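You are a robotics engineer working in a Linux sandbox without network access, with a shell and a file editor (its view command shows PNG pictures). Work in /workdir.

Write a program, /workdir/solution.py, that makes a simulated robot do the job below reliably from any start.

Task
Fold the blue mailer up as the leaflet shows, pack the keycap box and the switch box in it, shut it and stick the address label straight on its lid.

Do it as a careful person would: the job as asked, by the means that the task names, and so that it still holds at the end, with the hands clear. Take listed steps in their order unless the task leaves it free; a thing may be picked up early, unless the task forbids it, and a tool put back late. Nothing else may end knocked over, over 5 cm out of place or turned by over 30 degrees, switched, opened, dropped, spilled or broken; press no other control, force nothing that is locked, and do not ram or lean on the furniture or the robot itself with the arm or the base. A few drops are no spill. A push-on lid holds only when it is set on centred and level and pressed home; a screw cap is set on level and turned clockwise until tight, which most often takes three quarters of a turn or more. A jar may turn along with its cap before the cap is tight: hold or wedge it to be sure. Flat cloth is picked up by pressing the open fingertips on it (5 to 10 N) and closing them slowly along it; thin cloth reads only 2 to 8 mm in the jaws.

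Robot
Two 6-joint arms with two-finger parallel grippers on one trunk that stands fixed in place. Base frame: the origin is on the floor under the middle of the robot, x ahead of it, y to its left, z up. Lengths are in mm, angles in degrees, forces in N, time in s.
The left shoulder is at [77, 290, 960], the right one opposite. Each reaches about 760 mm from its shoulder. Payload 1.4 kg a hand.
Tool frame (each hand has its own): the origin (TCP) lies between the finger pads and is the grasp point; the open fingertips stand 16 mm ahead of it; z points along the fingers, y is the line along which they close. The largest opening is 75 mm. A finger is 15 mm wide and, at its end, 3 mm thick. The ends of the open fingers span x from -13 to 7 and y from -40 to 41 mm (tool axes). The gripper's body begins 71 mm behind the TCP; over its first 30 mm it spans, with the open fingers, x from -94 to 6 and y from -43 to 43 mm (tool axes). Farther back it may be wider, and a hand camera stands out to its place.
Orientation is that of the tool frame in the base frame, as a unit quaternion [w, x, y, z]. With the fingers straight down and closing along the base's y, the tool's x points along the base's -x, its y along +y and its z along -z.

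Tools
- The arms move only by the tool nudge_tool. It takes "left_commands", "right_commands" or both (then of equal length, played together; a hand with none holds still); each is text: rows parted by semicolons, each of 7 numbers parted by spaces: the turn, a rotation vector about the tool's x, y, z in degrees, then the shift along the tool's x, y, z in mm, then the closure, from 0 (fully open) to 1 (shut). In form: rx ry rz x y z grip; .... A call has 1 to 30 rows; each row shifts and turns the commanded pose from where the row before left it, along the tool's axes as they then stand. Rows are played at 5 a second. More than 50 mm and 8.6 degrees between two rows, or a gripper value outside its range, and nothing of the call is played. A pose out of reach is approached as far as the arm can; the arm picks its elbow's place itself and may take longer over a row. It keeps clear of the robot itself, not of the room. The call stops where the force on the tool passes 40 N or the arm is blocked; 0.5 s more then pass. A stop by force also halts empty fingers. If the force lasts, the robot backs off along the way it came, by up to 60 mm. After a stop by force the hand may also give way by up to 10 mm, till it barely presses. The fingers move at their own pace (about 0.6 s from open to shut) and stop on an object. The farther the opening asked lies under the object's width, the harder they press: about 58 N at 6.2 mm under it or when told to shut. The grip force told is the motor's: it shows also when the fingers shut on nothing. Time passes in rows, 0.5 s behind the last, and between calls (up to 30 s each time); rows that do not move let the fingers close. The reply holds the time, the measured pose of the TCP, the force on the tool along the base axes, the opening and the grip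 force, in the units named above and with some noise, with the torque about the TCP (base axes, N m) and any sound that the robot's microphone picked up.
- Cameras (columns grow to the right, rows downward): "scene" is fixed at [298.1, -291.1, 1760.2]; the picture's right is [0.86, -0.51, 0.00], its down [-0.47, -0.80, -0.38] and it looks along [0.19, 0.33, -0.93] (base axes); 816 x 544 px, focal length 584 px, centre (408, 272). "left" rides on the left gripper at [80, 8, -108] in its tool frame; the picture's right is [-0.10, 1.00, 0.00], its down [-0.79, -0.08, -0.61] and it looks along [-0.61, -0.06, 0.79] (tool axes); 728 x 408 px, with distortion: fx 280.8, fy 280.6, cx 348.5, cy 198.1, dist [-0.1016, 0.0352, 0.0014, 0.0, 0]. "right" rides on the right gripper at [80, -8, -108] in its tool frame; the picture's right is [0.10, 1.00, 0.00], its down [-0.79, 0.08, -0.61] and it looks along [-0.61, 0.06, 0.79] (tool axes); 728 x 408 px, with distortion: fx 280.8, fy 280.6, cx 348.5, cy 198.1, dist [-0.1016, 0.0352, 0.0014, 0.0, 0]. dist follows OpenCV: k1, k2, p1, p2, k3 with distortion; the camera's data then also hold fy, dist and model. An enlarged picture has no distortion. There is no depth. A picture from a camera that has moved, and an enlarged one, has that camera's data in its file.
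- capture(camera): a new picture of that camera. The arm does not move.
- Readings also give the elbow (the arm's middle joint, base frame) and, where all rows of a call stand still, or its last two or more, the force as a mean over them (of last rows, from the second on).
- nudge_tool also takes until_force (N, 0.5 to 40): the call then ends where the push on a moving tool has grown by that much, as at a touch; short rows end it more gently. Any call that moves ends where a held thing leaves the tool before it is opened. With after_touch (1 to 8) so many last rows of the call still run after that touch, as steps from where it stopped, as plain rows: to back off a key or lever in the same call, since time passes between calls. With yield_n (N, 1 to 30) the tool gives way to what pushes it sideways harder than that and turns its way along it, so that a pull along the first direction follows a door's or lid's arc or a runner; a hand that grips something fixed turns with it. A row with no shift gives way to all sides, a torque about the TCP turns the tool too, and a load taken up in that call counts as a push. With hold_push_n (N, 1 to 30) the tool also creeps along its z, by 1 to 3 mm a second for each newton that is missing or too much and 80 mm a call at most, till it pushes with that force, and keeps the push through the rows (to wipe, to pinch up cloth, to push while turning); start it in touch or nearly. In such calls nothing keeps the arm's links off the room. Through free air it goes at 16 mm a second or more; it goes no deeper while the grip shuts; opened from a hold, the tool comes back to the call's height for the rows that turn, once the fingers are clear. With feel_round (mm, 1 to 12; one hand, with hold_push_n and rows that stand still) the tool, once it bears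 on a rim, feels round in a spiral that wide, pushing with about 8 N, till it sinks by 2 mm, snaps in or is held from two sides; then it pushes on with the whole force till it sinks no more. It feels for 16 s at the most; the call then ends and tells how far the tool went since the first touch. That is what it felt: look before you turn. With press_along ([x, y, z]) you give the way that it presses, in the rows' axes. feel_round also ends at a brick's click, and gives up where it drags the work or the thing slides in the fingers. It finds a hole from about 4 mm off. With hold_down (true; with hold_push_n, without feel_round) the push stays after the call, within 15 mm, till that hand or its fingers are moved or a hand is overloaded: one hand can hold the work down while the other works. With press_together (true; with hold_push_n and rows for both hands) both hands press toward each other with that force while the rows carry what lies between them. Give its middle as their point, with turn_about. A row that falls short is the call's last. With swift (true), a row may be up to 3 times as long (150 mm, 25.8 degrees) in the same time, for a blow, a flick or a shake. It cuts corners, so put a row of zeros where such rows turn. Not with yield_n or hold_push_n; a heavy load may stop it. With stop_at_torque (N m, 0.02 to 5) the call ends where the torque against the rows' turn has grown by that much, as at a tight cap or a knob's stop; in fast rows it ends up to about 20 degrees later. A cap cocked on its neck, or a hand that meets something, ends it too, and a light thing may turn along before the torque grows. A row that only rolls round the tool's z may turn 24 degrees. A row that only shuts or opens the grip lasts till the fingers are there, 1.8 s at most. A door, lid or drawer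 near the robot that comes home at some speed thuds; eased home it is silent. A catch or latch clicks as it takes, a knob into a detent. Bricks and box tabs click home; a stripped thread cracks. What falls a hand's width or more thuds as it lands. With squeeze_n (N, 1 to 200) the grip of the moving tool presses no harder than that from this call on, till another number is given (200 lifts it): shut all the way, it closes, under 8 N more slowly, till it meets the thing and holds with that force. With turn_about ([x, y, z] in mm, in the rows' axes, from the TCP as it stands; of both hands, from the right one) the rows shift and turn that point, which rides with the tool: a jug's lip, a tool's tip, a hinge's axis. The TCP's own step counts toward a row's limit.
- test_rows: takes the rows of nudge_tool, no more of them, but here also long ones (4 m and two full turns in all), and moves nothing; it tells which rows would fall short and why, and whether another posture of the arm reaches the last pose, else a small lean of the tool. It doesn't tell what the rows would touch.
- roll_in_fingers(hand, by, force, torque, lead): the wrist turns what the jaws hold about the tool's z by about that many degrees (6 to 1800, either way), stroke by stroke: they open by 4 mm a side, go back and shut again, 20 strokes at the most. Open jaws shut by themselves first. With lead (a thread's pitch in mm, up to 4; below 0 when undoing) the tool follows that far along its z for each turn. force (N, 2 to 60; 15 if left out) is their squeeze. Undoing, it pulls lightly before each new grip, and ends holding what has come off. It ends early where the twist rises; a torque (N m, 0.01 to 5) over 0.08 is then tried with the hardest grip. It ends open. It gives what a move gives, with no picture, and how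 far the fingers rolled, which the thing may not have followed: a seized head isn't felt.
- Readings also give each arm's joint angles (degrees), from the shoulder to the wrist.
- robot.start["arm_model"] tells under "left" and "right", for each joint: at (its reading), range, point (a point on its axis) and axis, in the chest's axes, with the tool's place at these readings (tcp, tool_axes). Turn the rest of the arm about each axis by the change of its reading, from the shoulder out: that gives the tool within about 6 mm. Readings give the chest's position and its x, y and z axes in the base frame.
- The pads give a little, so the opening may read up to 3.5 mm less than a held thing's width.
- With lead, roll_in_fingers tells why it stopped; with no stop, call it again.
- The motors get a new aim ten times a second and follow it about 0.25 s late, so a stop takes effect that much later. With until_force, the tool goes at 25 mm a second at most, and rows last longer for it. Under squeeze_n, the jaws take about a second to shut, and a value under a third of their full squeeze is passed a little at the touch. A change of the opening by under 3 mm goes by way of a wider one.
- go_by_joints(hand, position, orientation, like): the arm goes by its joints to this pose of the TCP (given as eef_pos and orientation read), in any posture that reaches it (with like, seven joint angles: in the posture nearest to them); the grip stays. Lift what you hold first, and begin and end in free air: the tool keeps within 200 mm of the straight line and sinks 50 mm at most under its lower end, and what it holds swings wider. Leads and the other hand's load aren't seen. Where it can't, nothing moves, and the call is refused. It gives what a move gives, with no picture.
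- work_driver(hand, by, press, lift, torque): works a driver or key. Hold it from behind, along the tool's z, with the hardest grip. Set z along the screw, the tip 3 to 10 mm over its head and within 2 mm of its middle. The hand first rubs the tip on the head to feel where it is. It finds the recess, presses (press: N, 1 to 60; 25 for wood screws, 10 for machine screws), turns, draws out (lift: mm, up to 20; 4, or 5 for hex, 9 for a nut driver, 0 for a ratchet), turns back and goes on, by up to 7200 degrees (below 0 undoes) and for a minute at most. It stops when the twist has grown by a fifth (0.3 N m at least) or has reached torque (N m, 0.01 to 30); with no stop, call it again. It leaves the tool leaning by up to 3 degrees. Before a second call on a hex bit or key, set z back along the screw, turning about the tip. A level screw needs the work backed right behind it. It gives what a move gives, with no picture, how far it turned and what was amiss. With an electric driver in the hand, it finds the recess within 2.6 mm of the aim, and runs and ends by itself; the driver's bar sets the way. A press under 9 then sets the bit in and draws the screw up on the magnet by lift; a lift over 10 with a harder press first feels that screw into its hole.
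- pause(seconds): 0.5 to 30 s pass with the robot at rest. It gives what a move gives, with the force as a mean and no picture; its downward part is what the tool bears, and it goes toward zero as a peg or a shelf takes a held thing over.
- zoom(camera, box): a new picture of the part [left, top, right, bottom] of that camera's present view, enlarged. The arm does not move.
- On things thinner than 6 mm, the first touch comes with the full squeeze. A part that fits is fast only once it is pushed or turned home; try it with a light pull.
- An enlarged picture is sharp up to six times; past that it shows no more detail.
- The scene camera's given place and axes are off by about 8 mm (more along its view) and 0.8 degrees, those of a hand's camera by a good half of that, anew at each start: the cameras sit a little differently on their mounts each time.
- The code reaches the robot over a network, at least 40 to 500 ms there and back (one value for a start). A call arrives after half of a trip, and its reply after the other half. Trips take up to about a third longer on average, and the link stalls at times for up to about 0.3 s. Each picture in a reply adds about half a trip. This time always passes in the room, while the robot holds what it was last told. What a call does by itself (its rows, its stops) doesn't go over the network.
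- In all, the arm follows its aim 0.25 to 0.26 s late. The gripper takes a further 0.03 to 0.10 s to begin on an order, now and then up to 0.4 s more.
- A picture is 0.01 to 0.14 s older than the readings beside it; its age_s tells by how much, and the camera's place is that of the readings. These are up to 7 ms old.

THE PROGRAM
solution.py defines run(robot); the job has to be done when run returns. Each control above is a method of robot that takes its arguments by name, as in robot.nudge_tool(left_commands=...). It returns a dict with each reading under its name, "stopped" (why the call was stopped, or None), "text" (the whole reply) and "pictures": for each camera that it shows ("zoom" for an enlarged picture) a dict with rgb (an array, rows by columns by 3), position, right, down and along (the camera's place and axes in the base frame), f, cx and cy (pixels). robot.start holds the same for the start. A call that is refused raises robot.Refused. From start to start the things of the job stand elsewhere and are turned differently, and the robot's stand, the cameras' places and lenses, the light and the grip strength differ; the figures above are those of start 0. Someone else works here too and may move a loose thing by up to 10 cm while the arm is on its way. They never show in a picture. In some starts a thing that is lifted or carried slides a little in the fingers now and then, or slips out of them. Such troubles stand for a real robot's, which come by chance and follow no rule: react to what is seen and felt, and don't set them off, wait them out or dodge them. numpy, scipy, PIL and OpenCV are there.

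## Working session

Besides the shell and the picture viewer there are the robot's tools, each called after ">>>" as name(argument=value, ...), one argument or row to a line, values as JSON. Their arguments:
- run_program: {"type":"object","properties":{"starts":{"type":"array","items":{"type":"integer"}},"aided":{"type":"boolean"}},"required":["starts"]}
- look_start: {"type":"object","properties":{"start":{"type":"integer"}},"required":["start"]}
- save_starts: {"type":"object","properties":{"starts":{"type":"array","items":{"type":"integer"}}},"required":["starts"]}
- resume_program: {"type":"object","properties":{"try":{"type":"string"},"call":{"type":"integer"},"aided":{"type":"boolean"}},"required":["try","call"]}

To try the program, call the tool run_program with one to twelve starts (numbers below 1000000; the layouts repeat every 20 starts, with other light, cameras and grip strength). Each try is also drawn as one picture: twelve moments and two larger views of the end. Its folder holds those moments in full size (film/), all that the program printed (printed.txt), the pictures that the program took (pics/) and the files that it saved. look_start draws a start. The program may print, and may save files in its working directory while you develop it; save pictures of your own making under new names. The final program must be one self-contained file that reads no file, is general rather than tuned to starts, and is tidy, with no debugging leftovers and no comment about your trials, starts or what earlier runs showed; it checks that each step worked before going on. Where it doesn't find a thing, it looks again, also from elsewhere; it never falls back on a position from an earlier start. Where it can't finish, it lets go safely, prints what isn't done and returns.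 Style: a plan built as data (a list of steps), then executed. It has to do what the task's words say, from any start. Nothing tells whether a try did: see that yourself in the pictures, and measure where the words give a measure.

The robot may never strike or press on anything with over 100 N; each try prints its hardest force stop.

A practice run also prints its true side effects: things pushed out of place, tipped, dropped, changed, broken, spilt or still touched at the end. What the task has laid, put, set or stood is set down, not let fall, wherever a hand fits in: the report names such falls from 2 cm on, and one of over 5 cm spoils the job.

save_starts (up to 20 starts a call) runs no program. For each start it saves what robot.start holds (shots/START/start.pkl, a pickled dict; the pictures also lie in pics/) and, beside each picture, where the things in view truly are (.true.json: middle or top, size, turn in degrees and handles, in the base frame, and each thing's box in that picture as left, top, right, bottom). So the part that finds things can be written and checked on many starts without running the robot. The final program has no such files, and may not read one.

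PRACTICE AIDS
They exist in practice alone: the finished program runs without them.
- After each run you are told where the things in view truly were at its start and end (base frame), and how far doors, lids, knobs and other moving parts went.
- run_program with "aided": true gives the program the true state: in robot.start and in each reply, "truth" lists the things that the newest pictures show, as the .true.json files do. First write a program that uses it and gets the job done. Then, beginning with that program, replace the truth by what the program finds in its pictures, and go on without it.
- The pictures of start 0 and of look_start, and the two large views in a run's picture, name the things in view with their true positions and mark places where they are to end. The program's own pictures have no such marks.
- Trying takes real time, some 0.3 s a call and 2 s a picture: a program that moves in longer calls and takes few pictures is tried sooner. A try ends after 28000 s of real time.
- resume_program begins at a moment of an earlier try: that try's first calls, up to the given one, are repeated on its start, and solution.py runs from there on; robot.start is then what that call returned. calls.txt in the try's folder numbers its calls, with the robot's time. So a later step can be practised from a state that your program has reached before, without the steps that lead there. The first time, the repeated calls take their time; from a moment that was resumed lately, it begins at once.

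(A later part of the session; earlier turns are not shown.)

```bash
cd /workdir && head -c 28000 src/job.py
```

```text
# ---------------------------------------------------------------- the steps

WALL_ANGLES = np.arange(0, 100, 2.0)
LID_OUTCOMES = [{"lid": angle, "tuck": 88 if angle > 60 else 66} for angle in (90, 72, 55, 38, 20)]


def box_block(name, top):
    size = BOXES[name][0]
    return Block(top @ pose(p=(0, 0, -size[2] / 2)), size)


def feeder_block(label):
    return Block(label @ pose(p=(0, LABEL_TO_FEEDER, -FEEDER[2] / 2)), FEEDER)


def while_held(side, aims, hold):
    """The work of making a stroke while the other hand has a hold."""
    return [(side, aims, hold.aim), (hold.side, hold.way, None)]


def label_work(pin, grip):
    side, _, lean = grip
    laying, other = label_laying(side, lean), OTHER[side]
    return [(side, laying + [laying[-1].but(-40 * Y)], None), (other, label_hold(other, pin).way, laying[-1])]


class Job(Bench):
    """The steps of the job. Each raises Trouble unless it has seen, heard or felt that it worked."""

    def __init__(self, robot):
        super().__init__(robot)
        self.cramped = False
        self.labelling = self.label_site = None

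    def attempt(self, name, step, arguments, again=False):
        """Try a step once; gives whether it worked."""
        try:
            if again:
                self.recover()
            step(self, *arguments)
        except (Trouble, self.robot.Refused) as trouble:
            self.cramped = isinstance(trouble, NoRoom)
            print(f"Could not {name}: {trouble}.")
            return False
        self.doubts, self.least_room = [{}], LEAST_ROOM
        return True

    def recover(self):
        """Get ready to try a step again."""
        self.belief.loosen("mailer", (10, 10, 4))
        if "clutter" in self.things and not self.locate():
            raise Trouble("the mailer can't be made out")
        self.doubts = [{}]
        if self.cramped:
            self.clear_boxes(150)
            self.least_room -= 3

    def find_blank(self):
        for side in SIGN:
            self.reset(side, self.parking[side])
        view = self.picture("scene")
        T, _ = find_mailer(view, self.camera(view), standing(WORKSPACE), {}, 320, np.arange(-180, 180, 4))
        self.belief.expect("mailer", site_of(T), (8, 8, 3))
        if not self.look("scene"):
            raise Trouble("the flat mailer isn't in sight")
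        self.survey(view)

    def survey(self, view=None):
        """Find what else stands on the table."""
        view = view or self.picture("scene")
        camera = self.camera(view)
        for name, (size, _) in BOXES.items():
            top, match = find_box(view, camera, standing(WORKSPACE, size[2]), name, 450)
            if match > 0.6:
                self.things[name] = box_block(name, top)
        label, match = find_label(view, camera, standing(WORKSPACE, FEEDER[2]), 420, np.arange(-180, 180, 6), True)
        if match > 0.72:
            self.things.update(feeder=feeder_block(label), label=Block(label, (*LABEL, 10)))
        panels = [apply(self.belief.mailer(), EDGES[name][0]) for name in PANELS]
        self.things["clutter"] = Clutter(view, camera, panels, [thing.corners() for name, thing in self.things.items() if name != "clutter"])

    def find_things(self):
        """Survey the table anew, search for what is hidden, and slide boxes off the blank."""
        self.survey()
        hidden = [name for name in [*BOXES, "label"] if name not in self.things]
        for name in hidden:
            if name in BOXES:
                self.sight_box(name)
            else:
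                self.sight_label()
        if hidden:
            self.let_go()
            self.survey()
        for _ in range(2):
            self.clear_boxes(8)

    def sight_fingertips(self, side):
        """Hold the open fingertips over the blank till the hand's camera sees them plainly."""
        for y, lean, azimuth in itertools.product((50, 0), (-8, 8, 22), (90, 60, 120, 20)):
            sight = 60 * np.tan(np.radians(31 + lean))
            aim = hand(side, (sight * sin(azimuth), y - sight * cos(azimuth), 60), (azimuth, 0, lean), JAWS)
            if self.margin(side, [aim], self.belief.mailer()) > 10:
                self.reach(side, [aim])
                if self.see_fingertips(side):
                    return
                self.look(side)
                self.belief.loosen(side + " mount", (1, 1, 1, 0.1, 0.1, 0.1))
        raise Trouble(f"the {side} hand's camera doesn't see the fingertips")

    def calibrate(self, side):
        """Look at the blank from several sides, to learn where the hand truly is."""
        self.sight_fingertips(side)
        stances = itertools.product((-60, -15, 30, 75, 120), (-28, 0, 30), (-8, 15, 42))
        poses = np.array([self.belief.mailer() @ hand(side, (0, 60, 0), stance).back(100).T for stance in stances])
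        joints, room = inverse(side, poses)[0], self.margin(side, [Aim(np.eye(4), JAWS)], poses)
        novelty = np.where(np.minimum(room, clearance(arm_balls(side, joints, JAWS), [TABLE]) - 15) > 12, 1000.0, -1)
        looks = int(self.look(side))
        for _ in range(10):
            novelty = np.minimum(novelty, np.linalg.norm((joints - self.arms[side].q) * (1, 1, 1, 1, 1.5, 0.4), axis=1))
            self.reach(side, [Aim(np.eye(4), JAWS)], poses[novelty.argmax()])
            looks += self.look(side)
            if looks > 5:
                return self.park(side)
        raise Trouble(f"the {side} hand's camera didn't see enough")

    def handles(self):
        """The holds by which the mailer can be moved as it now is: grips if there is room for one, else fingertips pressed on it."""
        grips = [wall_hold(side) for side in SIGN if self.angle("front") > 60]
        grips += [lid_hold(side, lean, self.belief.angles()) for side in SIGN for lean in LID_LEANS
                  if self.angle("back") > 62 and self.angle(side + " wing") < 30]
        grips += [tuck_end_hold(side, lean, self.belief.angles()) for side in SIGN for lean in TUCK_LEANS
                  if "back" in self.belief.locked and self.angle("lid") < 30 < self.angle("tuck")]
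        if self.angle("lid") > 75:
            return [top_hold(side) for side, arm in self.arms.items() if not len(arm.load)]
        if any(self.angle("back") > 30 or self.margin(grip.side, grip.way, self.belief.mailer()) > 0 for grip in grips):
            return grips
        return [floor_hold(side) for side in SIGN]

    def rate(self, work, *choices, dragged=False):
        """The best score that a site has for some work, and the arguments, one of each choice, that give it."""
        best, chosen = -40.0, None
        for arguments in itertools.product(*choices):
            site = self.site_for(work(*arguments), dragged, best + 1)
            if site:
                best, chosen = site.score, arguments
        return best, chosen

    def choose(self, work, *choices):
        """The arguments with which some work is best done; earlier ones count for more."""
        _, chosen = self.rate(work, *choices, dragged=not any(self.exits.values()) and self.handles()[0].force > 0)
        if chosen is None:
            raise NoRoom
        return chosen

    def shift(self, work, place):
        """Move the mailer to a site for some work; in two stages if no handle can be reached both here and there."""
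        def move(handle, work):
            self.take_hold(handle)
            self.carry(handle.side, work + [(handle.side, handle.way, None)])
            self.leave(handle.side)

        handles, frames = self.handles(), np.array([self.belief.mailer(), standing(place)])
        rooms = np.array([self.margin(handle.side, handle.way, frames) for handle in handles]).clip(max=16)
        for i in np.argsort(-rooms.min(1), kind="stable"):
            handle = handles[i]
            if rooms[i, 0] > self.least_room and self.site_for(work + [(handle.side, handle.way, None)], handle.force > 0):
                return move(handle, work)
        first, last = (handles[i] for i in (rooms + rooms[:, ::-1] / 20).argmax(0))
        move(first, [(last.side, last.way, None)])
        move(last, work)

    def bring(self, work, hold=None):
        """Move the mailer to where there is room for some work, and take a hold on it there. Gives whether it had to be moved."""
        work = work + ([(hold.side, hold.way, None)] if hold else [])
        now, handles = self.belief.mailer(), self.handles()
        site = self.site_for(work, handles[0].force > 0)
        if not site:
            raise NoRoom
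        carries = hold and any(np.allclose(hold.aim.T, handle.aim.T) for handle in handles) and self.margin(hold.side, hold.way, now) > 3
        elsewhere = not np.allclose(site.place, site_of(now))
        if elsewhere and not carries:
            self.shift(work, site.place)
        if hold:
            self.take_hold(hold)
        if carries:
            self.carry(hold.side, work)
        return elsewhere

    def bend_flap(self, flap, enough, tilts):
        """Nip a flap between its edge and its crease and lever it up, a little higher each time."""
        def work(tilt, x, side):
            return [(side, nip_landing(side, flap, x)[::3] + [nip(side, flap, x, tilt)], None)]

        manners = itertools.cycle(((-2, 10), (-3, 13), (-1.5, 16), (-1, 8.5), (-4, 12), (-2.5, 22)))
        slant, squeeze = next(manners)
        for count in range(20):
            before = self.angle(flap)
            if before >= enough:
                return
            if not count or self.site_for(work(tilt, x, side), stay=True).room < self.least_room:
                tilt, x, side = self.choose(work, tilts, (25, -25), SIGN)
                self.bring(work(tilt, x, side))
                self.approach(side, nip_landing(side, flap, x))
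            landing, levering = nip_landing(side, flap, x, slant), nip_levering(side, flap, x, slant, tilt)
            self.reach(side, landing + levering[::5])
            self.exits[side] = [(0, 0, 0), (0, 0, 55)]
            self.stroke(side, landing, 100)
            opening = min(self.pinch(side, levering, squeeze) + 10, JAWS)
            self.stroke(side, [levering[-1].but(3 * Z, opening), levering[-1].but(15 * Z, opening), landing[0]], 150)
            self.exits[side] = []
            self.belief.loosen(flap, 10)
            self.inspect(side, {flap: WALL_ANGLES})
            if self.angle(flap) < before + 3:
                slant, squeeze = next(manners)
        raise Trouble("the flap doesn't stay up")

    def raise_front(self):
        """Push the front wall in as far as it goes, so that it springs back to upright."""
        def work(stance, lean, side):
            return while_held(side, front_push(side, lean, now)[::2], braced_hold(OTHER[side], stance))

        now = self.angle("front")
        stance, lean, side = self.choose(work, ((15, 48, 5), (0, 36, -5)), (16, 28), SIGN)
        way = front_push(side, lean, now)
        self.bring(work(stance, lean, side), braced_hold(OTHER[side], stance))
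        self.approach(side, way)
        self.doubts = [{"front": angle} for angle in (20, 40, 60, 80)]
        self.belief.expect("front", 82, 6)
        self.stroke(side, way[:-4], 50)
        for aim in way[-4:]:
            self.stroke(side, [aim], 50)
        self.wait(6)
        self.stroke(side, [way[-5].but(-4 * Y), way[-5].but((0, -20, 45))], 300)
        self.leave(OTHER[side])
        self.confirm(side, ["front"], 75, 96, "the front wall leans out")

    def lead_lid(self, first, last, seconds):
        """Lead the lid by its tuck flap along a part of its arc, keep it there and come back with it."""
        def work(stance, lean, side, first=first, last=last):
            return while_held(side, lid_arc(side, lean)[last:first:-2], flap_hold(OTHER[side], stance))

        def gripping(side):
            return [(side, tuck_hold(side, self.belief.angles()).way, None)]

        choices = ((0, 32, 22), (0, 32, -5)), (3, 18)
        side = next((side for side, arm in self.arms.items() if self.exits[side] and not arm.aim.force.any()), None)
        if not side:
            side = max(SIGN, key=lambda side: self.rate(gripping, [side])[0] + self.rate(work, *choices, [side], [4], [11])[0])
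            self.bring([], tuck_hold(side, self.belief.angles()))
        stance, lean, _ = self.choose(work, *choices, [side])
        arc = lid_arc(side, lean)
        self.carry(side, work(stance, lean, side))
        self.take_hold(flap_hold(OTHER[side], stance))
        self.doubts = [{"back": back, "lid": 4, "tuck": tuck} for back in (0, 20, 40, 60, 80) for tuck in (10, 50)]
        self.stroke(side, arc[first:last + 1], 100)
        self.wait(seconds)
        self.stroke(side, [aim.but() for aim in arc[last - 1:last // 2:-1]], 150)
        return side

    def lift_lid(self):
        """Bend the back wall till the lid stays clear of the table."""
        side = self.lead_lid(0, 7, 2)
        for crease, angle, spread in (("back", 58, 5), ("lid", 3, 4), ("tuck", 47, 5)):
            self.belief.expect(crease, angle, spread)
        self.park(OTHER[side])

    def raise_back(self):
        """Lead the lid over to the front as far as it goes, so that the back wall springs back to upright."""
        side = self.lead_lid(4, 11, 9)
        self.exits[side] = [(0, 0, 0), (0, -22, 55)]
        self.leave(side)
        for crease, angle, spread in (("back", 80, 5), ("lid", 6, 4), ("tuck", 12, 10)):
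            self.belief.expect(crease, angle, spread)
        self.leave(OTHER[side])
        self.peer(side, apply(self.belief.mailer(), (0, 0, 70)))
        self.confirm(side, ["back"], 74, 96, "the back wall leans out")

    def fold_ears(self, side):
        """Sweep the ears of one side in, while the other hand holds the front wall upright."""
        other = OTHER[side]
        held = wall_grip(other, 88).but(force=(0, 0, -4))
        sweeps = {"front": ear_sweep(side, "front", 88), "back": ear_sweep(side, "back", self.angle("back"))}
        self.bring([(side, sweeps["front"] + sweeps["back"], held)], wall_hold(other))
        self.stroke(other, [held])
        self.belief.expect("front", 88, 2)
        for wall, sweep in sweeps.items():
            ear = f"{side} {wall} ear"
            if self.angle(ear) < 82:
                self.approach(side, sweep)
                self.stroke(side, sweep)
                self.wait(4)
                self.stroke(side, [aim.but() for aim in sweep[-2:3:-1]] + [sweep[4].but(mirrored(side, (30, 0, 50)))], 150)
                self.belief.expect(ear, 90, 8)
                self.belief.loosen("mailer", (2, 2, 1.5))
        self.leave(other)
        self.belief.expect("front", 81, 2)
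        self.belief.expect("back", 68, 5)
        self.peer(other, apply(self.belief.mailer(), mirrored(side, (30, 0, 50))))
        self.confirm(other, [f"{side} {wall} ear" for wall in sweeps], 80, 120, "an ear sprang back")

    def press_home(self, side):
        """Squeeze a rolled side flat, ease the jaws till it swells a little, and slide them down it till its tab is heard to click."""
        clicks = self.clicks
        for count in range(6):
            if count:
                self.pinch(side, [side_grip(side, 11)] * 6, 60)
                self.stroke(side, [side_grip(side, 11, 14), side_grip(side, 26, 14)])
            tight = self.pinch(side, [side_grip(side, 21)] * 6, 60)
            if tight < 5:
                break
            for squeeze in (7, 5, 3.5):
                if self.pinch(side, [side_grip(side, 21)] * 2, squeeze) > tight + 0.25:
                    break
            with contextlib.suppress(Stopped):
                self.stroke(side, [side_grip(side, height, 0, force) for height, force in ((15, 3), (10, 8), (9, 13), (9, 13), (9, 13))], 40)
            if self.clicks > clicks:
                return
        raise Trouble("the side's tab didn't click home")

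    def fold_side(self, side):
        """Tip the mailer by its lid, get under a side's flap, roll it over the ears and push it home."""
        def held(lean):
            """The lid stays back till the flap is past its wing."""
            back = self.angle("back")
            return lid_grip(other, lean, back, min(self.angle("lid"), 86 - back))

        def upright(lean):
            return lid_grip(other, lean, 89, 11 * first).but(force=-0.5 * Z)

        def straightening(lean):
            return [lid_grip(other, lean, 90, lid) for lid in ((-19, 0) if first else (0,))]

        def work(lean):
            return [(side, under + roll[:-4:2], held(lean)), (side, roll[-5::2] + [side_grip(side, 9, 0, 10)], upright(lean)),
                    (other, [held(lean).placed(side_lifted(side)), upright(lean), *straightening(lean)] + lid_hold(other, lean, self.belief.angles()).way, None)]

        other, creases = OTHER[side], [f"{side} {part}" for part in ("outer", "top", "inner")]
        flat, roll = bool(self.angle(side + " outer") < 20), flap_roll(side, self.angle(side + " inner") > 25)
        first, under = "back" not in self.belief.locked, under_flap(side) if flat else [roll[0].back(40)]
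        lean, = self.choose(work, LID_LEANS)
        self.bring(work(lean), lid_hold(other, lean, self.belief.angles()))
        self.reach(side, under)
        if flat:
            self.stroke(other, [held(lean).placed(side_lifted(side))])
            self.stroke(side, under)
        self.stroke(other, [held(lean).but(force=-0.5 * Z)])
        self.doubts = [dict(zip(creases, angles)) for angles in ((3, 1, 1), (40, 2, 2), (53, 47, 57), (90, 81, 99))]
        self.lead(side, under[-1:] + roll[:-4], 60)
        self.stroke(other, [upright(lean)])
        self.stroke(side, roll[-4:], 60)
        self.exits[side] = [(0, 0, 4), (0, -25, 70)]
        self.press_home(side)
        self.doubts = [{}]
        for crease, angle in zip(creases + ["back", side + " front ear", side + " back ear"], (89.6, 83, 96, 90.5, 89.5, 89.5)):
            self.belief.lock(crease, angle)
        self.stroke(other, straightening(lean), 120)
        self.belief.expect("lid", 0, 3)
        self.leave(side)
        self.leave(other)
        self.inspect(side)

    def views_of_table(self):
        """Pictures of the table, each with the site that it looks at: first the scene camera's, then the hands'."""
        self.unshade(apply(standing(WORKSPACE), np.mgrid[-350:351:50, -250:251:50, 0:1].reshape(3, -1).T), 0.05)
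        yield self.picture("scene"), WORKSPACE
        for (x, y), side in itertools.product(((500, 220), (300, 220), (450, 0)), SIGN):
            if self.peer(side, (x, y * SIGN[side], TABLE_Z), 200):
                yield self.picture(side), (x, y * SIGN[side], -90)

    def sight_box(self, name):
        for view, site in self.views_of_table():
            top, match = find_box(view, self.camera(view), standing(site, BOXES[name][0][2]), name, 450)
            if match > 0.6:
                self.things[name] = box_block(name, top)
                return
        raise Trouble(f"the {name} isn't in sight")

    def approach_box(self, name, side, aim, frame):
        """Reach an aim over a box and see from there where the box is."""
        self.reach(side, [aim.but(opening=70)], frame)
        view = self.picture(side)
        top, match = find_box(view, self.camera(view), standing(site_of(frame), BOXES[name][0][2]), name, 130)
        if match < 0.55 or np.abs(wrap(site_of(top) - site_of(frame))).max() > 20:
            raise Trouble(f"the {name} isn't where it was")
        self.things[name], self.arms[side].frame = box_block(name, top), standing(site_of(top))

    def slide_box(self, name, worth):
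        """Drag a box under the fingertips, to the site that is worth most among those to which the way is clear."""
        def free(sites):
            points = apply(standing(sites, 12), rim)
            return np.min([block.distance(points).min(-1) for block in blocks] + [self.support(points)], 0)

        now, blocks = site_of(self.things[name].T), self.blocks(but=name)
        rim = np.mgrid[-1:2, -2:3, 0:1].reshape(3, -1).T * np.divide(BOXES[name][0], (2, 4, 1))
        sites = now + np.mgrid[-160:161:20, -160:161:20, 0:1].reshape(3, -1).T
        sites = sites[np.min([free(now + share * (sites - now)) for share in np.linspace(0.1, 1, 7)], 0) > min(free(now) - 1, 12)]
        values = worth(sites) - np.linalg.norm(sites - now, axis=1) / 20
        stances = itertools.product(range(-90, 181, 30), (0, -20, 20), (0, -20, 20, 40))
        holds = [box_press(side, stance, y) for stance in stances for side in SIGN for y in (0, -15, 15)]
        rooms = np.array([min(self.margin(hold.side, hold.way, standing(now), blocks=blocks), 14) + hold.aim.T[2, 3] / 8 for hold in holds])
        best = np.argsort(-rooms)[:24:2]
        rooms = np.array([np.minimum(self.margin(holds[i].side, holds[i].way, standing(sites), blocks=blocks), rooms[i] - 4) for i in best])
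        row, column = np.unravel_index((np.minimum(rooms, 5 * rooms) + values).argmax(), rooms.shape)
        hold, shift = holds[best[row]], sites[column] - now
        if rooms[row, column] < 3 * self.least_room:
            raise Trouble(f"the {name} can't be reached")
        if shift.any():
            self.approach_box(name, hold.side, hold.way[0], standing(now))
            self.close_on(hold)
            self.drag(hold.side, now, now + shift)
            self.things[name].T[:3, 3] += shift
            self.leave(hold.side)
            self.sight_box(name)

    def clear_boxes(self, distance):
        """Slide those boxes out of the mailer's way that lie within a distance of it."""
        def away(sites):
            card = np.concatenate([self.card(), apply(standing(USUAL_SITE), card_points({}))])
            return cdist(sites[:, :2], card[:, :2]).min(1).clip(max=140) / 4

        for name in BOXES:
            if name in self.things and not self.is_packed(name) and self.things[name].distance(self.card()).min() < distance:
                self.slide_box(name, away)
                self.inspect("scene")

    def is_packed(self, name):
        corners = apply(inv(self.belief.mailer()) @ self.things[name].T, rectangle(*BOXES[name][0][:2]))
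        return (np.abs(corners[:, :2]) < (79, 56)).all()

    def pick_box(self, name, side, frame, lean):
        size, aim, arm = BOXES[name][0], box_grip(side, lean, 70), self.arms[side]
        self.approach_box(name, side, aim.but(45 * Z), frame)
        self.stroke(side, [aim.but(30 * Z), aim], 100)
        self.settle(side)
        if abs(self.pinch(side, [aim.but(opening=0)] * 6, 16) - size[0]) > 4:
            self.stroke(side, [aim, aim.but(45 * Z)], 200)
            raise Trouble(f"the {name} isn't between the jaws")
        arm.load, arm.origin = Block(inv(arm.aim.T) @ self.things.pop(name).T, size).balls(), arm.aim
        self.stroke(side, [aim.but(35 * Z, 0)])

    def put_box(self, name, side, way):
        arm = self.arms[side]
        self.approach(side, way)
        if arm.opening < BOXES[name][0][0] - 5:
            arm.load = NO_LOAD
            raise Trouble(f"the {name} slipped out")
        self.stroke(side, way)
        self.release(side, arm.frame[:3, :3] @ (0, -15, 80))
        self.belief.loosen("mailer", (6, 6, 3))

    def grip_for(self, name, half):
        """The hand, frame and lean with which a box can be picked up; it is slid to an open place if need be."""
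        def rooms(sites):
            return np.array([self.margin(side, [box_grip(side, lean, 70).but(z * Z) for z in (0, 45)], standing(sites + turn * Z), blocks=blocks)
                             for side, turn, lean in grips])

        blocks, grips = self.blocks(but=name), list(itertools.product((half, OTHER[half]), (0, 180), (33, 27, 40)))
        for _ in range(3):
            if rooms(site_of(self.things[name].T)).max() < 8:
                self.slide_box(name, lambda sites: rooms(sites).max(0).clip(max=25))
        site = site_of(self.things[name].T)
        if rooms(site).max() < 0:
            raise Trouble(f"the {name} can't be gripped")
        side, turn, lean = grips[rooms(site).clip(max=15).argmax()]
        return side, standing(site + turn * Z), lean

    def pack(self, name, half):
        """Lay a box in one half of the mailer."""
        size = BOXES[name][0]
        self.sight_box(name)
        for _ in range(4):
            if self.is_packed(name):
                del self.things[name]
                return
            side, frame, lean = self.grip_for(name, half)
            way = box_lowering(side, lean, size, half)
            if self.margin(side, way, self.belief.mailer()) < 4 and self.bring([(side, way, None)]):
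                self.sight_box(name)
                continue
            self.pick_box(name, side, frame, lean)
            self.put_box(name, side, way)
            self.peer(side, apply(self.belief.mailer(), (0, 0, 50)))
            self.inspect(side)
            view = self.picture(side)
            top, match = find_box(view, self.camera(view), self.belief.mailer() @ pose(p=(0, 0, size[2] + CARD / 2)), name, 40)
            self.things[name] = box_block(name, top)
            if match < 0.5:
                self.sight_box(name)
        raise Trouble(f"the {name} doesn't lie in the mailer")

    def fold_tuck(self):
        """Lean the lid forward and sweep its tuck flap over with one finger."""
        def leaning(lean, side):
            return lid_grip(OTHER[side], lean, 90, 17).but(force=-2 * Z)

        def work(lean, side):
            held = leaning(lean, side)
            return [(side, tuck_sweep(side, 16), held), (OTHER[side], [held] + lid_hold(OTHER[side], lean, self.belief.angles()).way, None)]

        lean, side = self.choose(work, (69, -48), SIGN)
        other, sweep = OTHER[side], tuck_sweep(side, 16)
        self.bring(work(lean, side), lid_hold(other, lean, self.belief.angles()))
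        self.doubts = [{"lid": 8, "tuck": tuck} for tuck in (5, 35, 65)]
        self.stroke(other, [leaning(lean, side)])
        self.belief.expect("lid", 20, 3)
        self.belief.loosen("mailer", (4, 4, 2))
        self.look("scene")
        self.reach(side, sweep)
        self.stroke(side, sweep, 70)
        self.exits[side] = [(0, 0, 0), (0, 0, 60)]
        self.wait(2)
        self.leave(side, JAWS)
        self.leave(other)
        self.belief.expect("lid", 10, 5)
        self.belief.expect("tuck", 66, 6)
        self.confirm(other, ["tuck"], 50, 100, "the tuck flap sprang back")

    def fold_wing(self, side):
        """Sweep a wing round and pinch it to the lid. The other hand keeps the lid back, so that the wing clears the side wall."""
        def held(lean):
            return tuck_grip(other, lean, lid, self.angle("tuck")).but(force=-1.5 * Z)

        def work(lean, other_lean):
            return [(side, wing_sweep(side, lean, lid)[::2] + wing_exit(side, lean, lid), held(other_lean)),
                    (other, [held(other_lean)] + tuck_end_hold(other, other_lean, self.belief.angles()).way, None)]

        other, wing, lid = OTHER[side], side + " wing", self.angle("lid") - 4
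        lean, other_lean = self.choose(work, LID_LEANS, TUCK_LEANS)
        sweep, shut = wing_sweep(side, lean, lid), wing_grip(side, lean, lid)
        self.bring(work(lean, other_lean), tuck_end_hold(other, other_lean, self.belief.angles()))
        self.stroke(other, [held(other_lean)])
        self.approach(side, sweep)
        self.doubts = [{"lid": 6, wing: angle} for angle in (0, 50, 96)]
        self.lead(side, sweep, 70)
        self.pinch(side, [sweep[-1].toward(shut, share) for share in np.linspace(0.15, 1, 7)], 200)
        self.wait(1.5)
        self.stroke(side, wing_exit(side, lean, lid), 120)
        self.leave(other)
        self.belief.expect(wing, 95, 6)
        self.belief.expect("lid", 6, 4)
        self.confirm(other, [wing], 84, 120, "the wing sprang back")

    def tuck_in(self):
        """Take the lid and its bent tuck flap between the fingertips, and lead them down till the flap is behind the front
```

```bash
cd /workdir && tail -c +27900 src/job.py
```

```text
d and its bent tuck flap between the fingertips, and lead them down till the flap is behind the front wall."""
        def work(side):
            return [(side, tuck_sweep(side, lid, tuck) + lid_closing(side, lid) + front_squaring(side), None)]

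        lid, tuck = self.angle("lid"), self.angle("tuck")
        side, = self.choose(work, SIGN)
        self.bring(work(side))
        self.approach(side, tuck_sweep(side, lid, tuck) + lid_closing(side, lid))
        self.doubts = LID_OUTCOMES
        self.stroke(side, tuck_sweep(side, lid, tuck), 60)
        self.stroke(side, lid_closing(side, lid), 60)
        self.exits[side] = [(0, 0, 4), (0, 0, 60)]
        self.stroke(side, front_squaring(side))
        return side

    def lid_is_down(self, side):
        """Whether a look along the lid from low at one side shows no card above the walls."""
        aims = [hand(side, (70, -40, 85), (azimuth, 0, lean), JAWS) for lean in (40, 28) for azimuth in (90, 70)]
        aim = max(aims, key=lambda aim: min(self.margin(side, [aim], self.belief.mailer()), 8))
        with contextlib.suppress(Trouble):
            self.reach(side, [aim])
            view = self.picture(side)
            above = apply(self.belief.mailer(), mirrored(side, np.mgrid[-66:-55:5, -44:-33:5, 70:71].reshape(3, -1).T))
            pixels = view.project(apply(inv(self.camera(view)), above))[None]
            return (view.shows(pixels) & ~is_blue(view.sample(pixels))).mean() > 0.6
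        return False

    def shut(self):
        """Tuck the lid in, keep it pressed, and see that it stays down by itself."""
        if self.angle("lid") < 62:
            side = self.tuck_in()
        else:
            side = max(SIGN, key=lambda side: self.margin(side, top_hold(side).way, self.belief.mailer()))
            self.take_hold(top_hold(side))
        self.doubts = LID_OUTCOMES
        self.wait(5)
        self.leave(side, 60)
        self.belief.loosen("mailer", (8, 8, 3))
        self.inspect(side, outcomes=LID_OUTCOMES)
        if self.angle("lid") < 62 or not (self.lid_is_down(side) or self.lid_is_down(OTHER[side])):
            raise Trouble("the lid isn't shut")
        for crease, angle in (("lid", 91), ("tuck", 88), ("left wing", 95), ("right wing", 95)):
            self.belief.lock(crease, angle)

    def sight_label(self):
        for view, site in self.views_of_table():
            label, match = find_label(view, self.camera(view), standing(site, FEEDER[2]), 420, np.arange(-180, 180, 6), True)
            if match > 0.72:
                self.things.update(feeder=feeder_block(label), label=Block(label, (*LABEL, 10)))
                return
        raise Trouble("the label isn't in sight")

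    def peel_label(self, side, stance):
        """Scoop the label's free end up with the lower finger, pinch it and peel it off the feeder."""
        def sighting():
            view = self.picture(side)
            return find_label(view, self.camera(view), self.things["label"].T, 20, np.arange(-12, 13, 4))

        arm, scoop = self.arms[side], label_scoop(side, stance)
        self.reach(side, scoop, self.things["label"].T)
        arm.frame, match = sighting()
        if match < 0.55:
            raise Trouble("the label isn't where it was")
        self.stroke(side, scoop[1:3], 60)
        self.settle(side)
        self.stroke(side, scoop[3:], 40)
        self.pinch(side, [label_grip(side, stance, -25, z, opening) for z, opening in ((4, 20), (6, 14), (7, 9), (8, 4), (9, 0), (9, 0), (9, 0))], 20)
        self.stroke(side, [label_grip(side, stance, -20, 35), label_grip(side, stance, -25, 75)], 40)
        if sighting()[1] > 0.55:
            raise Trouble("the label stayed on the feeder")
        hanging = arm.frame @ pose(rot((-95 - stance[1], 0, 0)), (0, -25, 75)) @ pose(p=27 * Y)
        arm.load, arm.origin = Block(inv(arm.aim.T) @ hanging, self.things.pop("label").size).balls(), None

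    def take_label(self):
        """Take the label in a grip with which it can be laid on the lid."""
        def room(grip):
            side, tilt, lean = grip
            blocks = [thing for name, thing in self.things.items() if name not in ("label", "feeder")]
            return self.margin(side, label_scoop(side, (90, tilt, lean)), self.things["label"].T, blocks=blocks)

        self.sight_label()
        grips = itertools.product(SIGN, (-58, -52, -45), range(-30, 41, 10))
        grips = sorted(grips, key=lambda grip: abs(grip[2] - 10) / 8 + grip[1] / 3 - min(room(grip), 12))
        self.labelling = self.choose(label_work, PIN_STANCES, [grip for grip in grips[:5] if room(grip) > self.least_room])
        side, tilt, lean = self.labelling[1]
        self.bring(label_work(*self.labelling))
        self.peel_label(side, (90, tilt, lean))

    def label_on_lid(self):
        """Where the label lies on the lid, and how far it is turned."""
        lid = self.belief.mailer() @ pose(p=LID_TOP * Z)
        for name in ("scene", *SIGN):
            if name == "scene" or self.peer(name, lid[:3, 3]):
                view = self.picture(name, self.card() if name == "scene" else None, 30)
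                label, match = find_label(view, self.camera(view), lid, 50, np.arange(-40, 41, 4))
                if match > 0.55:
                    return site_of(inv(lid) @ label)
        raise Trouble("the label isn't on the lid")

    def lay_label(self):
        """Lay the label on the lid, and pin it there with the other hand while the jaws let go."""
        pin, (side, _, lean) = self.labelling
        arm, other, laying = self.arms[side], OTHER[side], label_laying(side, lean)
        if len(arm.load):
            if self.site_for(label_work(*self.labelling), stay=True).room < 2 * self.least_room:
                self.bring(label_work(*self.labelling))
            self.approach(side, laying)
            self.stroke(side, laying, 40)
            arm.load, self.exits[side] = NO_LOAD, [(0, 0, 0), (0, -9, -5), (0, -31, 0), (0, -40, 35)]
            with contextlib.suppress(Trouble):
                self.reach(other, label_hold(other, pin).way, arm.frame)
                self.close_on(label_hold(other, pin))
            self.stroke(side, [laying[-1].but(opening=10)], 40)
            self.park(side)
        self.let_go()
        self.inspect("scene")
        self.label_site = self.label_on_lid()

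    def press_label(self):
        """Press the label on from end to end, and see that it lies straight."""
        x, y, _ = self.label_site
        for along in (26, 0, -26):
            presses = [top_hold(side, x, y + along, 34, 6) for side in SIGN]
            press = max(presses, key=lambda press: min(self.margin(press.side, press.way, self.belief.mailer()), 6))
            self.take_hold(press)
            self.leave(press.side)
        self.let_go()
        self.inspect("scene")
        if (np.abs(self.label_on_lid()) > (41, 11, 6)).any():
            raise Trouble("the label doesn't lie straight on the lid")


PLAN = [
    ("find the mailer", Job.find_blank, ()),
    ("calibrate the left arm", Job.calibrate, ("left",)),
    ("calibrate the right arm", Job.calibrate, ("right",)),
    ("find the boxes and the label", Job.find_things, ()),
    ("bend the front wall's edge up", Job.bend_flap, ("front", 11, (22, 18))),
    ("raise the front wall", Job.raise_front, ()),
    ("stand the tuck flap up", Job.bend_flap, ("tuck", 48, (40, 30))),
    ("lift the lid", Job.lift_lid, ()),
    ("raise the back wall", Job.raise_back, ()),
    ("fold the left ears in", Job.fold_ears, ("left",)),
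    ("fold the right ears in", Job.fold_ears, ("right",)),
    ("fold the left side", Job.fold_side, ("left",)),
    ("fold the right side", Job.fold_side, ("right",)),
    ("pack the keycap box", Job.pack, ("keycap box", "left")),
    ("pack the switch box", Job.pack, ("switch box", "right")),
    ("fold the tuck flap over", Job.fold_tuck, ()),
    ("fold the right wing in", Job.fold_wing, ("right",)),
    ("fold the left wing in", Job.fold_wing, ("left",)),
    ("shut the lid", Job.shut, ()),
    ("take the label", Job.take_label, ()),
    ("lay the label on the lid", Job.lay_label, ()),
    ("press the label on", Job.press_label, ()),
]


TRIES = 4


def run(robot):
    job = Job(robot)
    for number, (name, step, arguments) in enumerate(PLAN):
        if not any(job.attempt(name, step, arguments, again=count > 0) for count in range(TRIES)):
            job.attempt("let go", Job.let_go, ())
            print("Not done: " + "; ".join(name for name, _, _ in PLAN[number:]) + ".")
            return
    print("Done: the mailer is folded, packed, shut and labelled.")
```

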